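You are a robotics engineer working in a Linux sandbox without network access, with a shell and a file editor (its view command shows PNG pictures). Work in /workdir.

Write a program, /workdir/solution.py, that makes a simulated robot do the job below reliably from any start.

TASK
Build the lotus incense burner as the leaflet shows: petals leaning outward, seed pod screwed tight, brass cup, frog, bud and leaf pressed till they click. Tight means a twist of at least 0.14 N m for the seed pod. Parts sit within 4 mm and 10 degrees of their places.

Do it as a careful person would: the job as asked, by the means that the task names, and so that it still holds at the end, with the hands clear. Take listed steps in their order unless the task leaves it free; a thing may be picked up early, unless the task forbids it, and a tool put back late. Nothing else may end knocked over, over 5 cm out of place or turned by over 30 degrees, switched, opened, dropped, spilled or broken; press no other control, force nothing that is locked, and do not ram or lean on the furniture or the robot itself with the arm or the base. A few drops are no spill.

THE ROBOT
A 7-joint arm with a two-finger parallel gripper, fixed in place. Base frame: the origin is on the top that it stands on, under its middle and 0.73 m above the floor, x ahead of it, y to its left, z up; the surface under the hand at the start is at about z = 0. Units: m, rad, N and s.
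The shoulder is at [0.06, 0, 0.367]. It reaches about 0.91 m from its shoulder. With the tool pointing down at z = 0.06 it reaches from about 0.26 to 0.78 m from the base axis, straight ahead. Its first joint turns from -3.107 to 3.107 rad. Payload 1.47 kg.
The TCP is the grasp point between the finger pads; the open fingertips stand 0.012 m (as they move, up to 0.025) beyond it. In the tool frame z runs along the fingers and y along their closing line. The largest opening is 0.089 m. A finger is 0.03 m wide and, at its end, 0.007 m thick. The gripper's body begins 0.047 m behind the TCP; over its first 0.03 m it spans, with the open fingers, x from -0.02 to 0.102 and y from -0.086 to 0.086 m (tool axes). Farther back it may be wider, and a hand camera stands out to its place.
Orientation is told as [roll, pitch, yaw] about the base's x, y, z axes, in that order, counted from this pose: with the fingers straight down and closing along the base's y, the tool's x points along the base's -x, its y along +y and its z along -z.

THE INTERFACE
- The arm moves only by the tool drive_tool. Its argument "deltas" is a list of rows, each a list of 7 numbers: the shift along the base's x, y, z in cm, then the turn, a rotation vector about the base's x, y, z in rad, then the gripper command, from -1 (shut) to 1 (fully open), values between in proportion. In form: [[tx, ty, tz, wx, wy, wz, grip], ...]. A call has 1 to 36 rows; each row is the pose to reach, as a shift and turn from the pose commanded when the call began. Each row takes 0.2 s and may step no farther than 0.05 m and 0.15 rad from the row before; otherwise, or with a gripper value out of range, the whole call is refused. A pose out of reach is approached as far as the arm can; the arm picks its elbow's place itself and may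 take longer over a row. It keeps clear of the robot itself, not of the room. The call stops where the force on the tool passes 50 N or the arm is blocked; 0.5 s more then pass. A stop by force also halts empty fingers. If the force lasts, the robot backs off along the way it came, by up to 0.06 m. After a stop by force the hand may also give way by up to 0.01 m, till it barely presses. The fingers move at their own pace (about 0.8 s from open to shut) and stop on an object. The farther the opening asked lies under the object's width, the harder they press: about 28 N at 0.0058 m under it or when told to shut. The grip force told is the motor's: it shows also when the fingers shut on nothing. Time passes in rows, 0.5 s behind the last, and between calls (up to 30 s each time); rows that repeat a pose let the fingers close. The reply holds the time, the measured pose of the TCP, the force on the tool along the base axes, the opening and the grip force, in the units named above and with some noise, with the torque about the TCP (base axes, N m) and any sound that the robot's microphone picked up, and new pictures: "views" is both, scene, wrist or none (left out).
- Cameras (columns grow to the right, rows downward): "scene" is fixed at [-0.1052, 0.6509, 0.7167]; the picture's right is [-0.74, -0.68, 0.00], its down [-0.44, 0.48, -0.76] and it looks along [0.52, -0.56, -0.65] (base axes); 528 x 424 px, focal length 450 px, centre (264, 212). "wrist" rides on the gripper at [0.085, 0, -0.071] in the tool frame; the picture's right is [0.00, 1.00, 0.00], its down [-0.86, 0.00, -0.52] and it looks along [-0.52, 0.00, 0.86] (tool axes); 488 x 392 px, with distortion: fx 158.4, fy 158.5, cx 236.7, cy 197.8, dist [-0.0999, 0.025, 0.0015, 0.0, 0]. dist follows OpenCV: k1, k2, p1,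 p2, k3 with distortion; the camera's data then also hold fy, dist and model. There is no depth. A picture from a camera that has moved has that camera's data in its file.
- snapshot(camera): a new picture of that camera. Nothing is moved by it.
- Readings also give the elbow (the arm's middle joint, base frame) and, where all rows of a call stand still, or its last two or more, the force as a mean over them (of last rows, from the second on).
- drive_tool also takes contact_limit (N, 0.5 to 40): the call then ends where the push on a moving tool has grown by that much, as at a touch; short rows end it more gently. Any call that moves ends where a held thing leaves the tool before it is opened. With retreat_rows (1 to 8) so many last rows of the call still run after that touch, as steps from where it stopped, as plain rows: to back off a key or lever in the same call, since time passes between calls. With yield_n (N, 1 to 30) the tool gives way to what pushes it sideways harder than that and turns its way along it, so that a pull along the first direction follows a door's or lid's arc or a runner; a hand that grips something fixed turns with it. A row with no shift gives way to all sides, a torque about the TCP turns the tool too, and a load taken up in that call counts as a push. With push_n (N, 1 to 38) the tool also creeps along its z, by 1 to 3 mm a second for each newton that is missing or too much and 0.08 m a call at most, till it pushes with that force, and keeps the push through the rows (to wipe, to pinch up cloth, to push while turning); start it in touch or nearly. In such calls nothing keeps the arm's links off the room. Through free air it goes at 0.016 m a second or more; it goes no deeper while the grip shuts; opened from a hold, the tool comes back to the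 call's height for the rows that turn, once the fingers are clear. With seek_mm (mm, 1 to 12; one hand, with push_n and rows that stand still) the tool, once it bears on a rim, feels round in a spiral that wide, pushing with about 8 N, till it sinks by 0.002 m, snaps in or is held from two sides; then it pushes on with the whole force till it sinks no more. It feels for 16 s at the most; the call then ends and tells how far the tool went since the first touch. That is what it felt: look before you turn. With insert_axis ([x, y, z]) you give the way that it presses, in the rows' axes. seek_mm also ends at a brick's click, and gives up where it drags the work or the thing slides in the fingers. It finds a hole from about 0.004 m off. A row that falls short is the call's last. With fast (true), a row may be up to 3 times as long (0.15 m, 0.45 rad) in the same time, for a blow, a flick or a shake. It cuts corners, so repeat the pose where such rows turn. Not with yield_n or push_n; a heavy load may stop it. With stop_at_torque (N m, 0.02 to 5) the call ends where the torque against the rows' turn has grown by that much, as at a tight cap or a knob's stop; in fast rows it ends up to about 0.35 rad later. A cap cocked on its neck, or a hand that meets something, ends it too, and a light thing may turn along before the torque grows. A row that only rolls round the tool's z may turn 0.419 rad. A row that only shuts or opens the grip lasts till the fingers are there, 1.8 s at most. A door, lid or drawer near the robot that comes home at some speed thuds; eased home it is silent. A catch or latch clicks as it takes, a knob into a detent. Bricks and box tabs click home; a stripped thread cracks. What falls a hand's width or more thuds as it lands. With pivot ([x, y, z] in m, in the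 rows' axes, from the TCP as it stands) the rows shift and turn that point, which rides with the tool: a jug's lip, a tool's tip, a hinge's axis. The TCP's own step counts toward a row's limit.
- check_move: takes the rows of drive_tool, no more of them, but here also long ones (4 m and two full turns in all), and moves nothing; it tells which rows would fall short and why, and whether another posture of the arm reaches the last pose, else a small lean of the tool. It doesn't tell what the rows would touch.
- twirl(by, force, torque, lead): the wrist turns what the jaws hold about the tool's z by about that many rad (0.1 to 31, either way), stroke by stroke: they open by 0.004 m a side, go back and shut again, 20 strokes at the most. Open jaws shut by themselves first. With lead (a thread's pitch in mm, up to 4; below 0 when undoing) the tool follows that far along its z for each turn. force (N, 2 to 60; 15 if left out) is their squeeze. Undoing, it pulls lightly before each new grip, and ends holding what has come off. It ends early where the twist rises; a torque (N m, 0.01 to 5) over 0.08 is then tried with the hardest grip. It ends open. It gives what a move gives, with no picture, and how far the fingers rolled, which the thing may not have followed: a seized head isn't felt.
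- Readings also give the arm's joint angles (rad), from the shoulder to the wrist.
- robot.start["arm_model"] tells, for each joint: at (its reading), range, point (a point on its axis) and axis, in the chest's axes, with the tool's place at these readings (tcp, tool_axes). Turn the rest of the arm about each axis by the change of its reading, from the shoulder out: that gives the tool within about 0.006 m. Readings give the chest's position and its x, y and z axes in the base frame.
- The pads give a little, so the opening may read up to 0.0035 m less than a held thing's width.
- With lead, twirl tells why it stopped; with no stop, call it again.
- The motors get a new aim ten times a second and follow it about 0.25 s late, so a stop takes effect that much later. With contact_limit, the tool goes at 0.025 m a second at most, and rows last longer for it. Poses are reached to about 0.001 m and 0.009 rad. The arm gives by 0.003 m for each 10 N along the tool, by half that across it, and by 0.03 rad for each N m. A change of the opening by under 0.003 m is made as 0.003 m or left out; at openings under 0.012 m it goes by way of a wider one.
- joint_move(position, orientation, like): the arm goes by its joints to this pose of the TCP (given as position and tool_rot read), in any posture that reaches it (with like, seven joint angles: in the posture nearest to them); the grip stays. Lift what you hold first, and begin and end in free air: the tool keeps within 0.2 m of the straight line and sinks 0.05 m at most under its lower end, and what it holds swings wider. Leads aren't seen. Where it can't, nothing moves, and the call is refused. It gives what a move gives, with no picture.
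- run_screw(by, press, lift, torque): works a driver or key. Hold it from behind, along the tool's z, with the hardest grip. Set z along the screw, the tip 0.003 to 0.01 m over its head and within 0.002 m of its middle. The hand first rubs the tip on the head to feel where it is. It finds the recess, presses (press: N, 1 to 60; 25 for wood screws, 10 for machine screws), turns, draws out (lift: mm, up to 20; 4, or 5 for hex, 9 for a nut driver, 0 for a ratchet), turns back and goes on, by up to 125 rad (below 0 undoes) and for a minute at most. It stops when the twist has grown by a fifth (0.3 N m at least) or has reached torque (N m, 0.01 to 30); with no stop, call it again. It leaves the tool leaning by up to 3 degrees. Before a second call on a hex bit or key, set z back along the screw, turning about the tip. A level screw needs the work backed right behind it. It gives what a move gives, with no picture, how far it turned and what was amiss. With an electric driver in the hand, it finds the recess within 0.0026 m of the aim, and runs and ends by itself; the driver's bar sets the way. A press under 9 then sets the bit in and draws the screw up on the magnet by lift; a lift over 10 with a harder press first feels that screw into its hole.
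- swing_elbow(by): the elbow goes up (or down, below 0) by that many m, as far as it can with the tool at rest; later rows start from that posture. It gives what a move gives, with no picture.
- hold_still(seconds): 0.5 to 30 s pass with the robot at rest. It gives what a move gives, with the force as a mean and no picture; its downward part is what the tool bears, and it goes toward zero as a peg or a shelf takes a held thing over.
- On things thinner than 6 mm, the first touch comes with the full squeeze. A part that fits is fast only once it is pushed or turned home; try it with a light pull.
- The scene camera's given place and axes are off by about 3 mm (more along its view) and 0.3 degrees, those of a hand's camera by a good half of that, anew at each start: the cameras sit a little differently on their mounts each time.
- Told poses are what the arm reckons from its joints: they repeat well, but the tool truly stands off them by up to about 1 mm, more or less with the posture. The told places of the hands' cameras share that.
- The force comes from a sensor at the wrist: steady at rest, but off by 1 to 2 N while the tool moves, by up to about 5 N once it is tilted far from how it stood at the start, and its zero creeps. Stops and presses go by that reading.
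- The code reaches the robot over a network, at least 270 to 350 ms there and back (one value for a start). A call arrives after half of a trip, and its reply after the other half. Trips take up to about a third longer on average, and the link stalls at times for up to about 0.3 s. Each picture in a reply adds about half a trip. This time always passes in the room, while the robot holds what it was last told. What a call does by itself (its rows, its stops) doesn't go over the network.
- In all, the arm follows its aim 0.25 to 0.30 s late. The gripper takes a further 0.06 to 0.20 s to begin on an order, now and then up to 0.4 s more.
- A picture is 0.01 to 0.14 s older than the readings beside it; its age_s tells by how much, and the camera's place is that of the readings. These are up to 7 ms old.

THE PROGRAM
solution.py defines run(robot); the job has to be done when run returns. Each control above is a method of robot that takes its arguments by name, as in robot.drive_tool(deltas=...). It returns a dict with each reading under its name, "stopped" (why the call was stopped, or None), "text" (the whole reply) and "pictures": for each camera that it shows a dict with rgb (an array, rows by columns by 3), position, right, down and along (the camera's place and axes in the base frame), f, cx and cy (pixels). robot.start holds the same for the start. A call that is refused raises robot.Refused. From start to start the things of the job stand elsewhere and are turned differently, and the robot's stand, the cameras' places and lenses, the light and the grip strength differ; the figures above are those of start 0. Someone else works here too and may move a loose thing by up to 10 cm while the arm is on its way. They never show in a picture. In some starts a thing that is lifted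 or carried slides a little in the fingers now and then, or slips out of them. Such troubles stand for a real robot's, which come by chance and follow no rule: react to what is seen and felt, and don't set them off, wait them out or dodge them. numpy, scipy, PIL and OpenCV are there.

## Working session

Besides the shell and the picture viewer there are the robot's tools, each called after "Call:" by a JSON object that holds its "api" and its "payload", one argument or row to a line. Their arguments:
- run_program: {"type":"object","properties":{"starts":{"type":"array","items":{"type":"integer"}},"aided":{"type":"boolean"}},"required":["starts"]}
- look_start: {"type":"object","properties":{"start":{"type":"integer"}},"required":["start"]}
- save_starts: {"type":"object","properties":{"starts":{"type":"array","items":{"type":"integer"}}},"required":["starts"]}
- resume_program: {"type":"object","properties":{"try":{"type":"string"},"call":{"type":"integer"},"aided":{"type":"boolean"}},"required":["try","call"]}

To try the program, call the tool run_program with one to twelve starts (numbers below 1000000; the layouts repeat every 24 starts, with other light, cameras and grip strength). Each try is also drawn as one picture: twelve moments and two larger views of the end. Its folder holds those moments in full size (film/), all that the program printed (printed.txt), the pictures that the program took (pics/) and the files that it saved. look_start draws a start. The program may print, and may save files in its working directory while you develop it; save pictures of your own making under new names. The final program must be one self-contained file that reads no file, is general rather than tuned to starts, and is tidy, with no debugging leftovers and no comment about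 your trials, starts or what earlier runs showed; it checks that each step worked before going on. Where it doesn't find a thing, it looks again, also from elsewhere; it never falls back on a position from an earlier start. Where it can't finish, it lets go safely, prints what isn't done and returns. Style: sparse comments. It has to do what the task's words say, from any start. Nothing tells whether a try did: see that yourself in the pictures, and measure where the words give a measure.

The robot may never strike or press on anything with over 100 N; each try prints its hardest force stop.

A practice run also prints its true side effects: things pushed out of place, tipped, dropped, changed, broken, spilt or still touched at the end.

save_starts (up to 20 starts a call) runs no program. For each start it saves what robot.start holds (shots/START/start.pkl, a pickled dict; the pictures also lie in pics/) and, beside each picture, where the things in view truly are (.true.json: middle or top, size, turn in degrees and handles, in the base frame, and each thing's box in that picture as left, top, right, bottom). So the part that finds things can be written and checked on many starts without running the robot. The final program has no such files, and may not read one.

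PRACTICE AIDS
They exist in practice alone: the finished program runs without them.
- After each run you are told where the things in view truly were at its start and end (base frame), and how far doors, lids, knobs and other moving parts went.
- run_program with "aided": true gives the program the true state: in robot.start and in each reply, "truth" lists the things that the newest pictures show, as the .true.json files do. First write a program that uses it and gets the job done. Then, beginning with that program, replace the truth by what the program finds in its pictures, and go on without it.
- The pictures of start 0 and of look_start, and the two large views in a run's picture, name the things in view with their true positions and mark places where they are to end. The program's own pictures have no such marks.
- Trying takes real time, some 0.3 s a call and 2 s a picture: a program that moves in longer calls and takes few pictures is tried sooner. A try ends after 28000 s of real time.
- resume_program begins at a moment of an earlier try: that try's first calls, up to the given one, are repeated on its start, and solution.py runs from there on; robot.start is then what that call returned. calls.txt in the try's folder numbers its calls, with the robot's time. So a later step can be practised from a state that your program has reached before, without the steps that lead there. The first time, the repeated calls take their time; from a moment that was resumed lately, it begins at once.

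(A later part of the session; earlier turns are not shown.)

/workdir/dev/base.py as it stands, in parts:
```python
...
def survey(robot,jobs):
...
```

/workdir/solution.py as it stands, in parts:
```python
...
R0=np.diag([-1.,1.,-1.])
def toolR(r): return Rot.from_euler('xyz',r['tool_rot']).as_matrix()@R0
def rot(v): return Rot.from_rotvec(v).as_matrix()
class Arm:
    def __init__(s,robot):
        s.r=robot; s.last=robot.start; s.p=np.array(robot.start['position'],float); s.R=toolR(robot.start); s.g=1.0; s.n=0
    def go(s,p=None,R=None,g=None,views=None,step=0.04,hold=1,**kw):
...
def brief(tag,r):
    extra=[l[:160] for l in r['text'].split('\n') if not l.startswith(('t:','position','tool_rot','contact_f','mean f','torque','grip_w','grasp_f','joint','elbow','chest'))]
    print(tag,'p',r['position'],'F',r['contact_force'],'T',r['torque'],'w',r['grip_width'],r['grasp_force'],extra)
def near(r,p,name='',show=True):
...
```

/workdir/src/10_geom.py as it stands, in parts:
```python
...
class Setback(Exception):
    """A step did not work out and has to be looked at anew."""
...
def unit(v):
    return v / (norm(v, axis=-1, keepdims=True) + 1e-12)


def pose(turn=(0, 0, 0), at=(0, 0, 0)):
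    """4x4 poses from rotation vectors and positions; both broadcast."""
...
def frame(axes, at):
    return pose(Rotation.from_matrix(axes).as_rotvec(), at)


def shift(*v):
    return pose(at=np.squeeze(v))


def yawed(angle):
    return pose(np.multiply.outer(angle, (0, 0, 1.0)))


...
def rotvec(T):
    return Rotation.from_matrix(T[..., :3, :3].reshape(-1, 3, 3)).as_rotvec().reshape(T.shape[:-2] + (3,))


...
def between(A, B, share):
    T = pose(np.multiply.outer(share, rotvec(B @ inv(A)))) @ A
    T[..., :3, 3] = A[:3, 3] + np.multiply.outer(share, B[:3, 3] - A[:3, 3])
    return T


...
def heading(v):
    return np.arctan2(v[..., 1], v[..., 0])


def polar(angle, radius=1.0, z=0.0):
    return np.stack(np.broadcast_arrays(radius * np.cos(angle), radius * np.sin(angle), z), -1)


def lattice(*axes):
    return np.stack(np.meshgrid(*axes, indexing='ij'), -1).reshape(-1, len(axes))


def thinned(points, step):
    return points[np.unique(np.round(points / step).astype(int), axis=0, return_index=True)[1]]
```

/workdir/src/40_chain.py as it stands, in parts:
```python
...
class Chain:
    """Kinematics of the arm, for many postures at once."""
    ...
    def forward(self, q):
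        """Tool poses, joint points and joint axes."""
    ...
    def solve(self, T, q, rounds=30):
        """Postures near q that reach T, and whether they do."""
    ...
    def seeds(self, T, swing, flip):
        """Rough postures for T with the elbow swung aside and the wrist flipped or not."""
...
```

```bash
cd /workdir && df -h . | tail -1 && cat > src/50_hand.py <<'E'
WIDEST = 0.089
CAMERA = frame(np.array([(0, 1, 0), (-0.8555, 0, -0.5178), (-0.5178, 0, 0.8555)]).T, (0.085, 0, -0.071))


def fingertip(opening):
    return np.sqrt((55 * MM) ** 2 - (opening / 2 - 9 * MM) ** 2) - 29.7 * MM


def hand_blocks(inner, outer):
    """The hand as blocks (x from, x to, |y| from, |y| to, z to) that reach back along the tool without end."""
    a, b, tip = inner / 2 / MM, outer / 2 / MM, fingertip(inner) / MM
    return MM * np.array([(-15, 15, a, b + 7, tip), (-15, 15, a, b + 12, tip - 18), (-17, 17, a, b + 24, tip - 37),
                          (-19, 19, a, b + 40, tip - 51), (-23, 23, -1, 56, -45), (-40, 40, -1, 52, -75),
                          (20, 84, -1, 23, -66), (80, 117, -1, 23, -57)])


def block_corners(blocks):
    return np.vstack([lattice(b[:2], (-b[3], b[3]), (b[4], -0.1)) for b in blocks])


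def block_distance(blocks, points):
    """Distance of points (tool frame) to the nearest block."""
    x, y, z = points[..., 0], np.abs(points[..., 1]), points[..., 2]
    best = np.full(x.shape, 1.0, 'f4')
    for x0, x1, y0, y1, z1 in blocks.astype('f4'):
        dx, dy = np.maximum(np.maximum(x0 - x, x - x1), 0), np.maximum(np.maximum(y0 - y, y - y1), 0)
        dz = np.maximum(np.maximum(z - z1, -0.15 - z), 0)
        np.minimum(best, dx * dx + dy * dy + dz * dz, out=best)
    return np.sqrt(best)


def own_body(foot):
    """Points on the robot's mounting plate, its post and its column."""
    plate = lattice(np.arange(-140, 141, 10), np.arange(-215, 216, 10), (0, 35, 70, 100)) * MM
    rings = lattice(np.arange(0, 6.28, 0.25), np.arange(0.1, 0.44, 0.015))
    post = lattice(np.arange(0, 6.28, 0.6), np.arange(0.1, 0.9, 0.015))
    return np.vstack([plate, polar(rings[:, 0], 0.066, rings[:, 1]) + foot,
                      polar(post[:, 0], 0.03, post[:, 1]) + (-0.09, 0.16, 0)])


class Space:
    """What stands about, as points above a flat top."""

    def __init__(self, chain, fine=(), rough=()):
        self.chain = chain
        self.own = cKDTree(own_body(chain.foot))
        self.fine = np.vstack([np.zeros((0, 3)), *fine])
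        self.rough = np.vstack([self.own.data, *rough])
        self.others = cKDTree(np.vstack([[(0, 0, -1)], thinned(self.fine, 8 * MM), *rough]))

    def hand_room(self, T, inner, outer):
        """Free room around the hand at poses T, which lie close together."""
        blocks = hand_blocks(inner, outer)
        room = put(T, block_corners(blocks))[..., 2].min(1)
        centre = T[:, :3, 3].mean(0)
        far = norm(self.fine - centre, axis=1)
        top = np.minimum(put(T, block_corners(blocks[3:]))[..., 2].min() - 0.012, centre[2])
        fine = self.fine[(far < 0.075) | ((far < 0.2) & (self.fine[:, 2] > top))]
        rough = self.rough[norm(self.rough - centre, axis=1) < 0.21]
        for points, margin in ((fine, 0), (rough, 5 * MM)):
            for i in range(0, len(T) * bool(len(points)), 40):
                local = inv(T[i:i + 40]).astype('f4')
                local = points.astype('f4') @ np.swapaxes(local[:, :3, :3], 1, 2) + local[:, None, :3, 3]
                room[i:i + 40] = np.minimum(room[i:i + 40], block_distance(blocks, local).min(1) - margin)
        return room

    def arm_room(self, q):
        balls = self.chain.balls(q)
        room = np.minimum(self.others.query(balls, distance_upper_bound=0.15)[0], balls[..., 2]) - BALLS
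        own = self.own.query(balls[:, 2:], distance_upper_bound=0.15)[0] - BALLS[2:]
        return np.minimum(room.min(1), own.min(1))

    def travel_room(self, q, opening, load):
        """Free room around arm, hand and load in postures q, roughly."""
        T = self.chain.forward(q)[0]
        tip, half = fingertip(opening), opening / 2
        points = np.vstack([block_corners(hand_blocks(opening, opening)[[0, 3, 7]]), load,
                            lattice([0], (-half, 0, half), (tip, 0, -0.03)), [(0.06, 0, -0.07)]])
        points = put(T, points)
        room = np.minimum(self.others.query(points, distance_upper_bound=0.1)[0], points[..., 2] - 0.03)
        room = np.minimum(room, self.own.query(points, distance_upper_bound=0.1)[0])
        return np.minimum(room.min(1), self.arm_room(q) + 0.01)

    def postures(self, T, near):
        """For each pose the best posture and its cost, which is infinite where there is none."""
        best, costs = np.zeros((len(T), 7)), np.full(len(T), np.inf)
        chain = self.chain
        starts = [np.tile(near, (len(T), 1))]
        starts += [chain.seeds(T, swing, flip) for swing, flip in SWINGS]
        for seed in starts:
            q, done = chain.solve(T, seed)
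            i = np.flatnonzero(done)
            if not len(i):
                continue
            q, room = q[i], self.arm_room(q[i])
            slack = np.minimum(q - chain.low, chain.high - q).min(1)
            cost = (0.5 * np.abs(q[:, 2]) + 0.35 * np.abs(q[:, 4]) + 0.12 * np.abs(q - near).max(1)
                    + 1.5 * (q[:, 5] < 0) + 3 * np.maximum(0.35 - np.abs(q[:, 5]), 0)
                    + 4 * np.maximum(0.35 - slack, 0) + 3 * np.maximum(1.0 - q[:, 3], 0)
                    + 40 * np.maximum(0.045 - room, 0))
            better = (room > 0.012) & (cost < costs[i])
            best[i[better]], costs[i[better]] = q[better], cost[better]
        return best, costs


SWINGS = ((0, False), (0.6, False), (-0.6, False), (1.2, False), (-1.2, False), (0.7, True), (-0.7, True))


class Hand:
    """The robot's calls, with the commanded pose kept track of."""

    def __init__(self, robot):
        self.robot, self.chain = robot, Chain(robot.start)
        self.opening, self.load = WIDEST, np.zeros((0, 3))
        self.random = np.random.default_rng(0)
        self.note(robot.start)
        self.aim = self.at

    def note(self, reply):
        self.reply = reply
        self.at = frame(Rotation.from_euler('xyz', reply['tool_rot']).as_matrix() @ TOOL_DOWN, reply['position'])
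        self.q, self.width = np.array(reply['joint angles']), reply['grip_width']
        self.force = np.array(reply['contact_force'])
        return reply

    def rows(self, path):
        grip = np.clip(2 * self.opening / WIDEST - 1, -1, 1)
        return [[*(100 * (T[:3, 3] - self.aim[:3, 3])).tolist(), *rotvec(T @ inv(self.aim)).tolist(), float(grip)]
                for T in path]

    def drive(self, path, **options):
        reply = self.note(self.robot.drive_tool(deltas=self.rows(path), **options))
        self.aim = self.at if reply['stopped'] or 'short' in reply['text'] else path[-1]
        return reply

    def line(self, goal, speed):
        far, turn = gap(self.aim, goal)
        count = int(np.clip(np.ceil(max(far / (0.2 * speed), turn / 0.1)), 1, 34))
        return list(between(self.aim, goal, np.arange(1, count + 1) / count))

    def move(self, goal, speed=0.1, **options):
        return self.drive(self.line(goal, speed) + [goal], **options)

    def can_move(self, *goals):
        return 'every row is in reach' in self.robot.check_move(deltas=self.rows(goals))['text']

    def grip(self, opening, **options):
        self.opening = opening
        return self.drive([self.aim] * 3, **options)

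    def jump(self, T, q):
        angles = Rotation.from_matrix(T[:3, :3] @ TOOL_DOWN).as_euler('xyz')
        try:
            self.note(self.robot.joint_move(position=T[:3, 3].tolist(), orientation=angles.tolist(), like=q.tolist()))
        except self.robot.Refused as refusal:
            raise Setback(f'the arm cannot get there ({refusal})')
        self.aim = T
        if self.reply['stopped'] or gap(self.at, T)[0] > 8 * MM:
            self.aim = self.at
            raise Setback('the arm was stopped on its way')

    def route(self, goal, space):
        """Postures that lead to the goal through free air."""
        ends = space.travel_room(np.array([self.q, goal]), self.opening, self.load)

        def free(route):
            legs = [np.linspace(a, b, int(np.abs(b - a).max() / 0.05) + 3) for a, b in zip(route, route[1:])]
            q = np.vstack(legs)
            away = np.stack([np.abs(q - end).max(1) for end in (self.q, goal)], 1)
            needed = np.minimum((ends - 4 * MM + 0.06 * away).min(1), 0.04)
            return (space.travel_room(q, self.opening, self.load) >= needed).all()

        def raised(q, by):
            T = self.chain.forward(q[None])[0]
            out = T[0, :3, 3] * (1, 1, 0) - self.chain.foot
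            return self.chain.solve(shift(by * UP + 2 * by * (0.4 * unit(out) - out)) @ T, q[None])[0][0]

        middle = (self.q + goal) / 2
        routes = [[]] + [[raised(middle, h)] for h in (0.06, 0.15)]
        routes += [[raised(self.q, h), raised(goal, h)] for h in (0.08, 0.16, 0.26)]
        for _ in range(60):
            via = np.clip(middle + self.random.normal(0, 0.4, 7), self.chain.low + 0.3, self.chain.high - 0.3)
            routes.append([raised(self.q, 0.12), raised(via, 0.2), raised(goal, 0.12)])
            while routes:
                route = [self.q, *routes.pop(0), goal]
                if free(route):
                    return route
        raise Setback('no free way for the arm')

    def legs(self, a, b):
        """Splits a joint move till the tool keeps near its straight line."""
        path = self.chain.forward(np.linspace(a, b, 9))[0][:, :3, 3]
        bow = norm(path - np.linspace(path[0], path[-1], 9), axis=1).max()
        if bow < 0.14 and path[:, 2].min() > min(path[0, 2], path[-1, 2]) - 0.03:
            return [b]
        return self.legs(a, (a + b) / 2) + self.legs((a + b) / 2, b)

    def travel(self, T, q, space):
        route = self.route(q, space)
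        stops = [stop for a, b in zip(route, route[1:]) for stop in self.legs(a, b)]
        for stop in stops[:-1]:
            self.jump(self.chain.forward(stop[None])[0][0], stop)
        self.jump(T, q)

    def face(self, target, eyes, space, limit=0.02):
        """Takes the camera to the handiest of the given places, with the target in its free view."""
        rays = unit(np.asarray(target) - np.atleast_2d(eyes))
        turns = unit(np.cross(UP, rays + (1e-6, 0, 0))) * np.arccos(rays[:, 2:])
        sights = pose(turns, np.atleast_2d(eyes))[:, None, None] @ yawed(np.arange(0, 360, 30) * DEG)[:, None]
        T = (sights @ pose(np.outer((-8 * DEG, -22 * DEG), (1, 0, 0))) @ inv(CAMERA)).reshape(-1, 4, 4)
        T = T[T[:, 2, 2] < -0.5]
        q, cost = space.postures(T, self.q)
        cost += 0.25 * np.abs(q - self.q).max(1) + 1.5 * (1 + T[:, 2, 2])
        cost[space.travel_room(q, self.opening, self.load) < limit] = np.inf
        for i in np.argsort(cost)[:4]:
            if np.isfinite(cost[i]):
                try:
                    self.travel(T[i], q[i], space)
                    return True
                except Setback:
                    continue
        return False


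E
cat > dev/dbg.py <<'E'
import pickle, time
np.set_printoptions(precision=2, suppress=True, linewidth=170)
def extra(r): return [l[:230] for l in r['text'].split('\n') if not l.startswith(('t:','position','tool_rot','contact_f','torque','grip_w','grasp_f','joint','elbow','chest','truth'))]
def brief(tag,r): print(tag,'p',r['position'],'F',r['contact_force'],'T',r['torque'],'w',r['grip_width'],extra(r))
def keep(r,name,**kw):
    d={k:v for k,v in r.items() if k not in('text','pictures')}; d.update(kw)
    d['pictures']={c:{**p,'rgb':cv2.imencode('.png',p['rgb'])[1]} for c,p in r['pictures'].items()}
    pickle.dump(d,open(name+'.rec','wb'))
def load(f):
    d=pickle.load(open(f,'rb'))
    for p in d['pictures'].values():
        if p['rgb'].ndim<3: p['rgb']=cv2.imdecode(p['rgb'],1)
    return d
E
cat > dev/e_collect.py <<'E'
def run(robot):
    H=Hand(robot); n=[0]; truth={}
    def shot(tag,**kw):
        r=H.drive([H.aim],views='wrist'); keep(r,f'{n[0]:03d}_{tag}',**kw); n[0]+=1
        for t in r.get('truth') or []:
            if not any(k[0]==t['name'] and norm(np.array(k[1])-t['centre'])<0.01 for k in truth): truth[(t['name'],tuple(t['centre']))]=t
        return r
    keep(robot.start,'start')
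    D=[t for t in robot.start['truth'] if 'dish' in t['name']]
    D=np.array(D[0]['centre'])*(1,1,0); foot=H.chain.foot; a0=heading(D-foot)
    S=Space(H.chain)
    t0=time.time()
    for da,r,h in [(0,.33,.40),(30,.42,.40),(55,.5,.40),(80,.42,.40),(50,.3,.42),(-50,.3,.42),(-80,.42,.40),(-55,.5,.40),(-30,.42,.40)]:
        g=foot+polar(a0+da*DEG,r)
        ok=H.face(g,g+h*UP,S)
        if ok: shot('survey')
        print(da,ok,H.q,H.reply['t'],round(time.time()-t0,1))
    room=np.round(a0/(np.pi/4)-0.2)*np.pi/4
    Rm=shift(D)@yawed(room)
    wall=put(Rm,[(0.2+0.55*z,y,z) for y in np.arange(-.23,.24,.01) for z in np.arange(0,.28,.01)]+[(0.35,y,z) for y in np.arange(-.8,.8,.02) for z in np.arange(0,.8,.02)])
    S=Space(H.chain,rough=[wall,lattice(np.arange(-.3,.9,.015),np.arange(-.8,.8,.015),[0.10])])
    for k,t in list(truth.items()):
        c=np.array(t['centre']); out=heading(c-foot)
        if norm(c[:2])>.9 or not any(w in t['name'] for w in('petal','lotus','pod','cup','cone','frog')): print('other',t['name']); continue
        for s in (1,-1):
            eyes=c+polar(out+s*np.array([90,110,130,70,150])*DEG,0.11,0.215)
            if H.face(c,eyes,S,0.005): shot('near',target=t)
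            else: print('no view',t['name'],c)
    print(len(truth),H.reply['t'],round(time.time()-t0,1))
    pickle.dump(list(truth.values()),open('truth.pkl','wb'))
E
cat > dev/build.sh <<'E'
#!/bin/bash
cd /workdir
if [ -n "$1" ]; then cat src/[1-8]*.py dev/dbg.py "$@" > solution.py; else cat src/*.py > solution.py; fi
python -m py_compile solution.py && rm -rf __pycache__
E
chmod +x dev/build.sh; dev/build.sh dev/e_collect.py
```

```text
/dev/vda        252G  1.6G   80G   2% /
```

Call:
{"api": "run_program", "payload": {
  "starts": [24,25],
  "aided": true
}}

```text
start 24: the program ran to its end; ended at 205 s after 115 calls; force stops 0; side effects: none; picture: runs/012_start24/film.png
truly, at the start (base frame, m): lotus leaf dish middle [0.285, 0.035, 0.028], turned -92.0 degrees; small pink petal middle [0.374, -0.119, 0.022], turned -92.0 degrees; small pink petal middle [0.584, -0.316, 0.005], turned -101.0 degrees; small pink petal middle [0.37, -0.376, 0.005], turned 119.0 degrees; small pink petal middle [0.308, -0.201, 0.039], turned 0.0 degrees; small pink petal middle [0.439, -0.228, 0.005], turned -142.0 degrees; large white petal middle [0.238, 0.396, 0.024], turned -74.0 degrees; large white petal middle [0.158, 0.318, 0.006], turned 6.0 degrees; large white petal middle [0.549, 0.294, 0.006], turned 15.0 degrees; large white petal middle [0.321, 0.332, 0.037], turned 0.0 degrees; large white petal middle [0.525, 0.394, 0.006], turned 175.0 degrees; incense cone middle [0.528, -0.327, 0.017], turned -54.0 degrees; seed pod middle [0.378, -0.175, 0.041], turned 90.0 degrees; lotus bud middle [0.378, -0.288, 0.066], turned -90.0 degrees; lotus leaf middle [0.406, 0.329, 0.026], turned 152.0 degrees; burner frog middle [0.383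, 0.24, 0.036], turned -90.0 degrees
truly, at the end (base frame, m): lotus leaf dish middle [0.285, 0.035, 0.028], turned -92.0 degrees; small pink petal middle [0.374, -0.119, 0.022], turned -92.0 degrees; small pink petal middle [0.584, -0.316, 0.005], turned -101.0 degrees; small pink petal middle [0.37, -0.376, 0.005], turned 119.0 degrees; small pink petal middle [0.308, -0.201, 0.039], turned 0.0 degrees; small pink petal middle [0.439, -0.228, 0.005], turned -142.0 degrees; large white petal middle [0.238, 0.396, 0.024], turned -74.0 degrees; large white petal middle [0.158, 0.318, 0.006], turned 6.0 degrees; large white petal middle [0.549, 0.294, 0.006], turned 15.0 degrees; large white petal middle [0.321, 0.332, 0.037], turned 0.0 degrees; large white petal middle [0.525, 0.394, 0.006], turned 175.0 degrees; incense cone middle [0.528, -0.327, 0.017], turned -54.0 degrees; seed pod middle [0.378, -0.175, 0.041], turned 90.0 degrees; lotus bud middle [0.383, -0.282, 0.065], turned -89.0 degrees; lotus leaf middle [0.406, 0.329, 0.026], turned 152.0 degrees; burner frog middle [0.383, 0.24, 0.036], turned -90.0 degrees
0 True [ 0.01 -0.15 -0.02  2.21  0.08  1.21 -2.66] 3.8 2.4
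30 True [ 0.24  0.02  0.23  2.04  0.14  1.17 -2.21] 8.2 4.9
55 True [ 0.94  0.3  -0.    1.67  0.14  1.26 -2.25] 11.5 7.1
80 True [ 1.27  0.07  0.09  1.98  0.12  1.21 -2.35] 15.8 9.7
50 True [ 0.77 -0.34  0.    2.34  0.12  1.26 -2.41] 20.4 12.5
-50 True [-0.94 -0.29  0.    2.29  0.1   1.28 -2.54] 24.8 15.4
-80 True [-1.27  0.11 -0.14  1.93  0.12  1.23 -2.51] 29.2 17.9
-55 True [-0.94  0.4   0.01  1.53  0.1   1.34 -2.53] 32.1 19.7
-30 True [-0.51  0.14  0.01  1.87  0.09  1.26 -2.63] 36.5 22.2
other bamboo spout
22 204.2 130.2

start 25: the program ran to its end; ended at 202 s after 114 calls; force stops 0; side effects: none; picture: runs/012_start25/film.png
truly, at the start (base frame, m): lotus leaf dish middle [0.305, -0.109, 0.028], turned -131.0 degrees; small pink petal middle [0.254, -0.269, 0.005], turned -52.0 degrees; small pink petal middle [0.186, -0.429, 0.005], turned -131.0 degrees; small pink petal middle [0.128, -0.423, 0.005], turned 75.0 degrees; large white petal middle [0.401, 0.286, 0.006], turned -156.0 degrees; large white petal middle [0.339, 0.27, 0.006], turned 107.0 degrees; large white petal middle [0.17, 0.183, 0.006], turned 58.0 degrees; large white petal middle [0.556, -0.042, 0.006], turned -34.0 degrees; large white petal middle [0.662, -0.069, 0.006], turned -16.0 degrees; incense cone middle [0.201, -0.36, 0.017], turned -137.0 degrees; seed pod middle [0.179, -0.285, 0.041], turned 45.0 degrees; brass incense cup middle [0.251, -0.299, 0.01], turned 49.0 degrees; lotus bud middle [0.099, -0.365, 0.066], turned -135.0 degrees; lotus leaf middle [0.564, 0.093, 0.05], turned -135.0 degrees; burner frog middle [0.476, 0.005, 0.036], turned -135.0 degrees; leaflet middle [0.478, -0.292, 0.133], turned -134.0 degrees
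truly, at the end (base frame, m): lotus leaf dish middle [0.305, -0.109, 0.028], turned -131.0 degrees; small pink petal middle [0.086, -0.18, 0.039], turned -45.0 degrees; small pink petal middle [0.254, -0.269, 0.005], turned -52.0 degrees; small pink petal middle [0.186, -0.429, 0.005], turned -131.0 degrees; small pink petal middle [-0.096, -0.245, 0.005], turned -33.0 degrees; small pink petal middle [0.128, -0.423, 0.005], turned 75.0 degrees; large white petal middle [0.401, 0.286, 0.006], turned -156.0 degrees; large white petal middle [0.339, 0.27, 0.006], turned 107.0 degrees; large white petal middle [0.17, 0.183, 0.006], turned 58.0 degrees; large white petal middle [0.556, -0.042, 0.006], turned -34.0 degrees; large white petal middle [0.662, -0.069, 0.006], turned -16.0 degrees; incense cone middle [0.201, -0.36, 0.017], turned -137.0 degrees; seed pod middle [0.179, -0.285, 0.041], turned 45.0 degrees; brass incense cup middle [0.251, -0.299, 0.01], turned 49.0 degrees; lotus bud middle [0.099, -0.365, 0.066], turned -135.0 degrees; lotus leaf middle [0.564, 0.093, 0.05], turned -135.0 degrees
0 True [-0.19 -0.2  -0.01  2.27 -0.11  1.2   2.47] 4.0 2.3
30 True [ 0.29  0.08 -0.    1.96 -0.12  1.22  2.43] 8.7 4.9
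55 True [ 0.71  0.33 -0.    1.63 -0.13  1.29  2.32] 13.3 7.5
80 True [ 1.07  0.16  0.02  1.85 -0.08  1.27  2.7 ] 16.3 9.3
50 True [ 0.69 -0.37  0.03  2.37 -0.11  1.25  2.33] 21.2 12.2
-50 True [-0.92 -0.62 -0.01  2.57 -0.18  1.22  1.76] 25.5 14.7
-80 True [-1.51 -0.01 -0.08  2.08 -0.15  1.16  2.14] 30.3 17.2
-55 True [-1.25  0.22  0.08  1.8  -0.17  1.2   2.04] 33.3 18.9
-30 True [-0.77  0.09  0.01  1.95 -0.12  1.22  2.42] 38.0 21.7
other leaflet
other riser tube
other bamboo spout
21 201.3 121.4
```

```bash
ls /workdir/runs
```

```text
002_start1
004_start0
005_start0
006_start10
007_start10
008_start10
009_start10
010_start10
011_start10
012_start24
012_start25
```

```bash
cd /workdir && cat > dev/env.py <<'E'
import glob,os,sys
os.chdir('/workdir')
exec(compile(''.join(open(f).read() for f in sorted(glob.glob('src/[1-8]*.py')))+open('dev/dbg.py').read(),'src','exec'))
def grid(ims,c):
    ims=list(ims)
    while len(ims)%c: ims.append(np.zeros_like(ims[0]))
    return np.vstack([np.hstack(ims[i:i+c]) for i in range(0,len(ims),c)])
def show(ims,c,name='a'): cv2.imwrite(f'view/{name}.png',grid(ims,c)[:,:,::-1])
E
python - <<'E'
exec(open('dev/env.py').read())
show([load(f)['pictures']['wrist']['rgb'] for f in sorted(glob.glob('runs/012_start24/*survey.rec'))],3)
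for t in pickle.load(open('runs/012_start25/truth.pkl','rb'))+pickle.load(open('runs/012_start24/truth.pkl','rb')):
    if 'petal' not in t['name']: print(t['name'],t['centre'],t['size'],t['yaw'],t['tilt'])
E
```

```text
lotus leaf dish [0.305, -0.109, 0.028] [0.24, 0.24, 0.055] -131.0 0
incense cone [0.201, -0.36, 0.017] [0.013, 0.013, 0.034] -137.0 0
seed pod [0.179, -0.285, 0.041] [0.037, 0.037, 0.042] 45.0 0
brass incense cup [0.251, -0.299, 0.01] [0.018, 0.018, 0.019] 49.0 0
lotus bud [0.099, -0.365, 0.066] [0.026, 0.026, 0.123] -135.0 3
lotus leaf [0.564, 0.093, 0.05] [0.054, 0.054, 0.091] -135.0 0
burner frog [0.476, 0.005, 0.036] [0.034, 0.034, 0.033] -135.0 0
leaflet [0.478, -0.292, 0.133] [0.42, 0.193, 0.265] -134.0 0
riser tube [0.61, 0.203, 0.061] [0.015, 0.015, 0.11] -135.0 0
bamboo spout [0.549, 0.264, 0.068] [0.07, 0.034, 0.135] -45.0 0
lotus leaf dish [0.285, 0.035, 0.028] [0.24, 0.24, 0.055] -92.0 0
seed pod [0.378, -0.175, 0.041] [0.037, 0.037, 0.042] 90.0 0
brass incense cup [0.173, -0.4, 0.01] [0.018, 0.018, 0.019] 0.0 0
lotus bud [0.378, -0.288, 0.066] [0.026, 0.026, 0.123] -90.0 3
lotus leaf [0.406, 0.329, 0.026] [0.054, 0.054, 0.091] 152.0 88
burner frog [0.383, 0.24, 0.036] [0.034, 0.034, 0.033] -90.0 0
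incense cone [0.528, -0.327, 0.017] [0.013, 0.013, 0.034] -54.0 0
bamboo spout [0.251, 0.475, 0.068] [0.07, 0.034, 0.135] 0.0 0
leaflet [0.599, 0.017, 0.133] [0.42, 0.193, 0.265] -91.0 0
battery box [0.508, 0.555, 0.053] [0.17, 0.09, 0.105] -90.0 0
```

View /workdir/view/a.png

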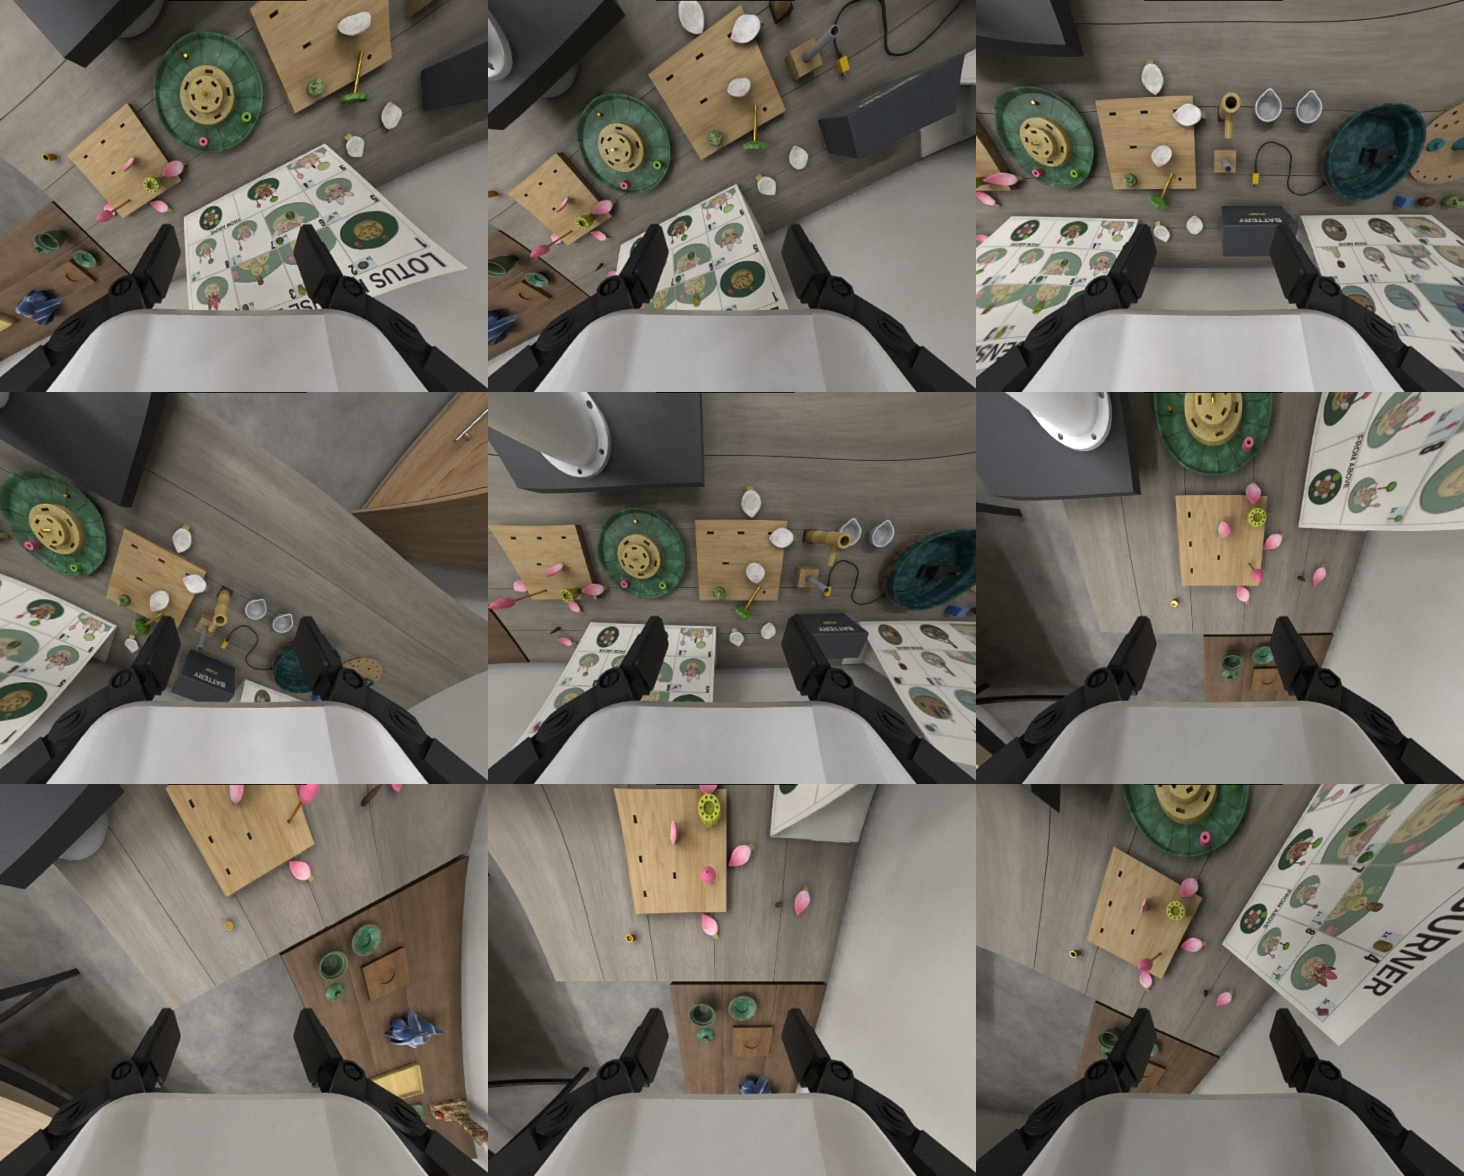

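```bash
cd /workdir && sed -i "s/print(da,ok,H.q,H.reply\['t'\],round(time.time()-t0,1))/if not ok: print('no',da)/; s/print('other',t\['name'\]); continue/continue/; s/\[0.10\])\])/[0.125])])/; s/0.11,0.215/0.11,0.235/" dev/e_collect.py && python - <<'E'
s=open('/workdir/dev/e_collect.py').read()
s=s.replace("    D=[t for t in robot.start['truth'] if 'dish' in t['name']]\n","    D=[t for t in robot.start['truth'] if 'dish' in t['name']] or [{'centre':[.3,0,0]}]\n")
open('/workdir/dev/e_collect.py','w').write(s)
E
dev/build.sh dev/e_collect.py
```

```text
(no output)
```

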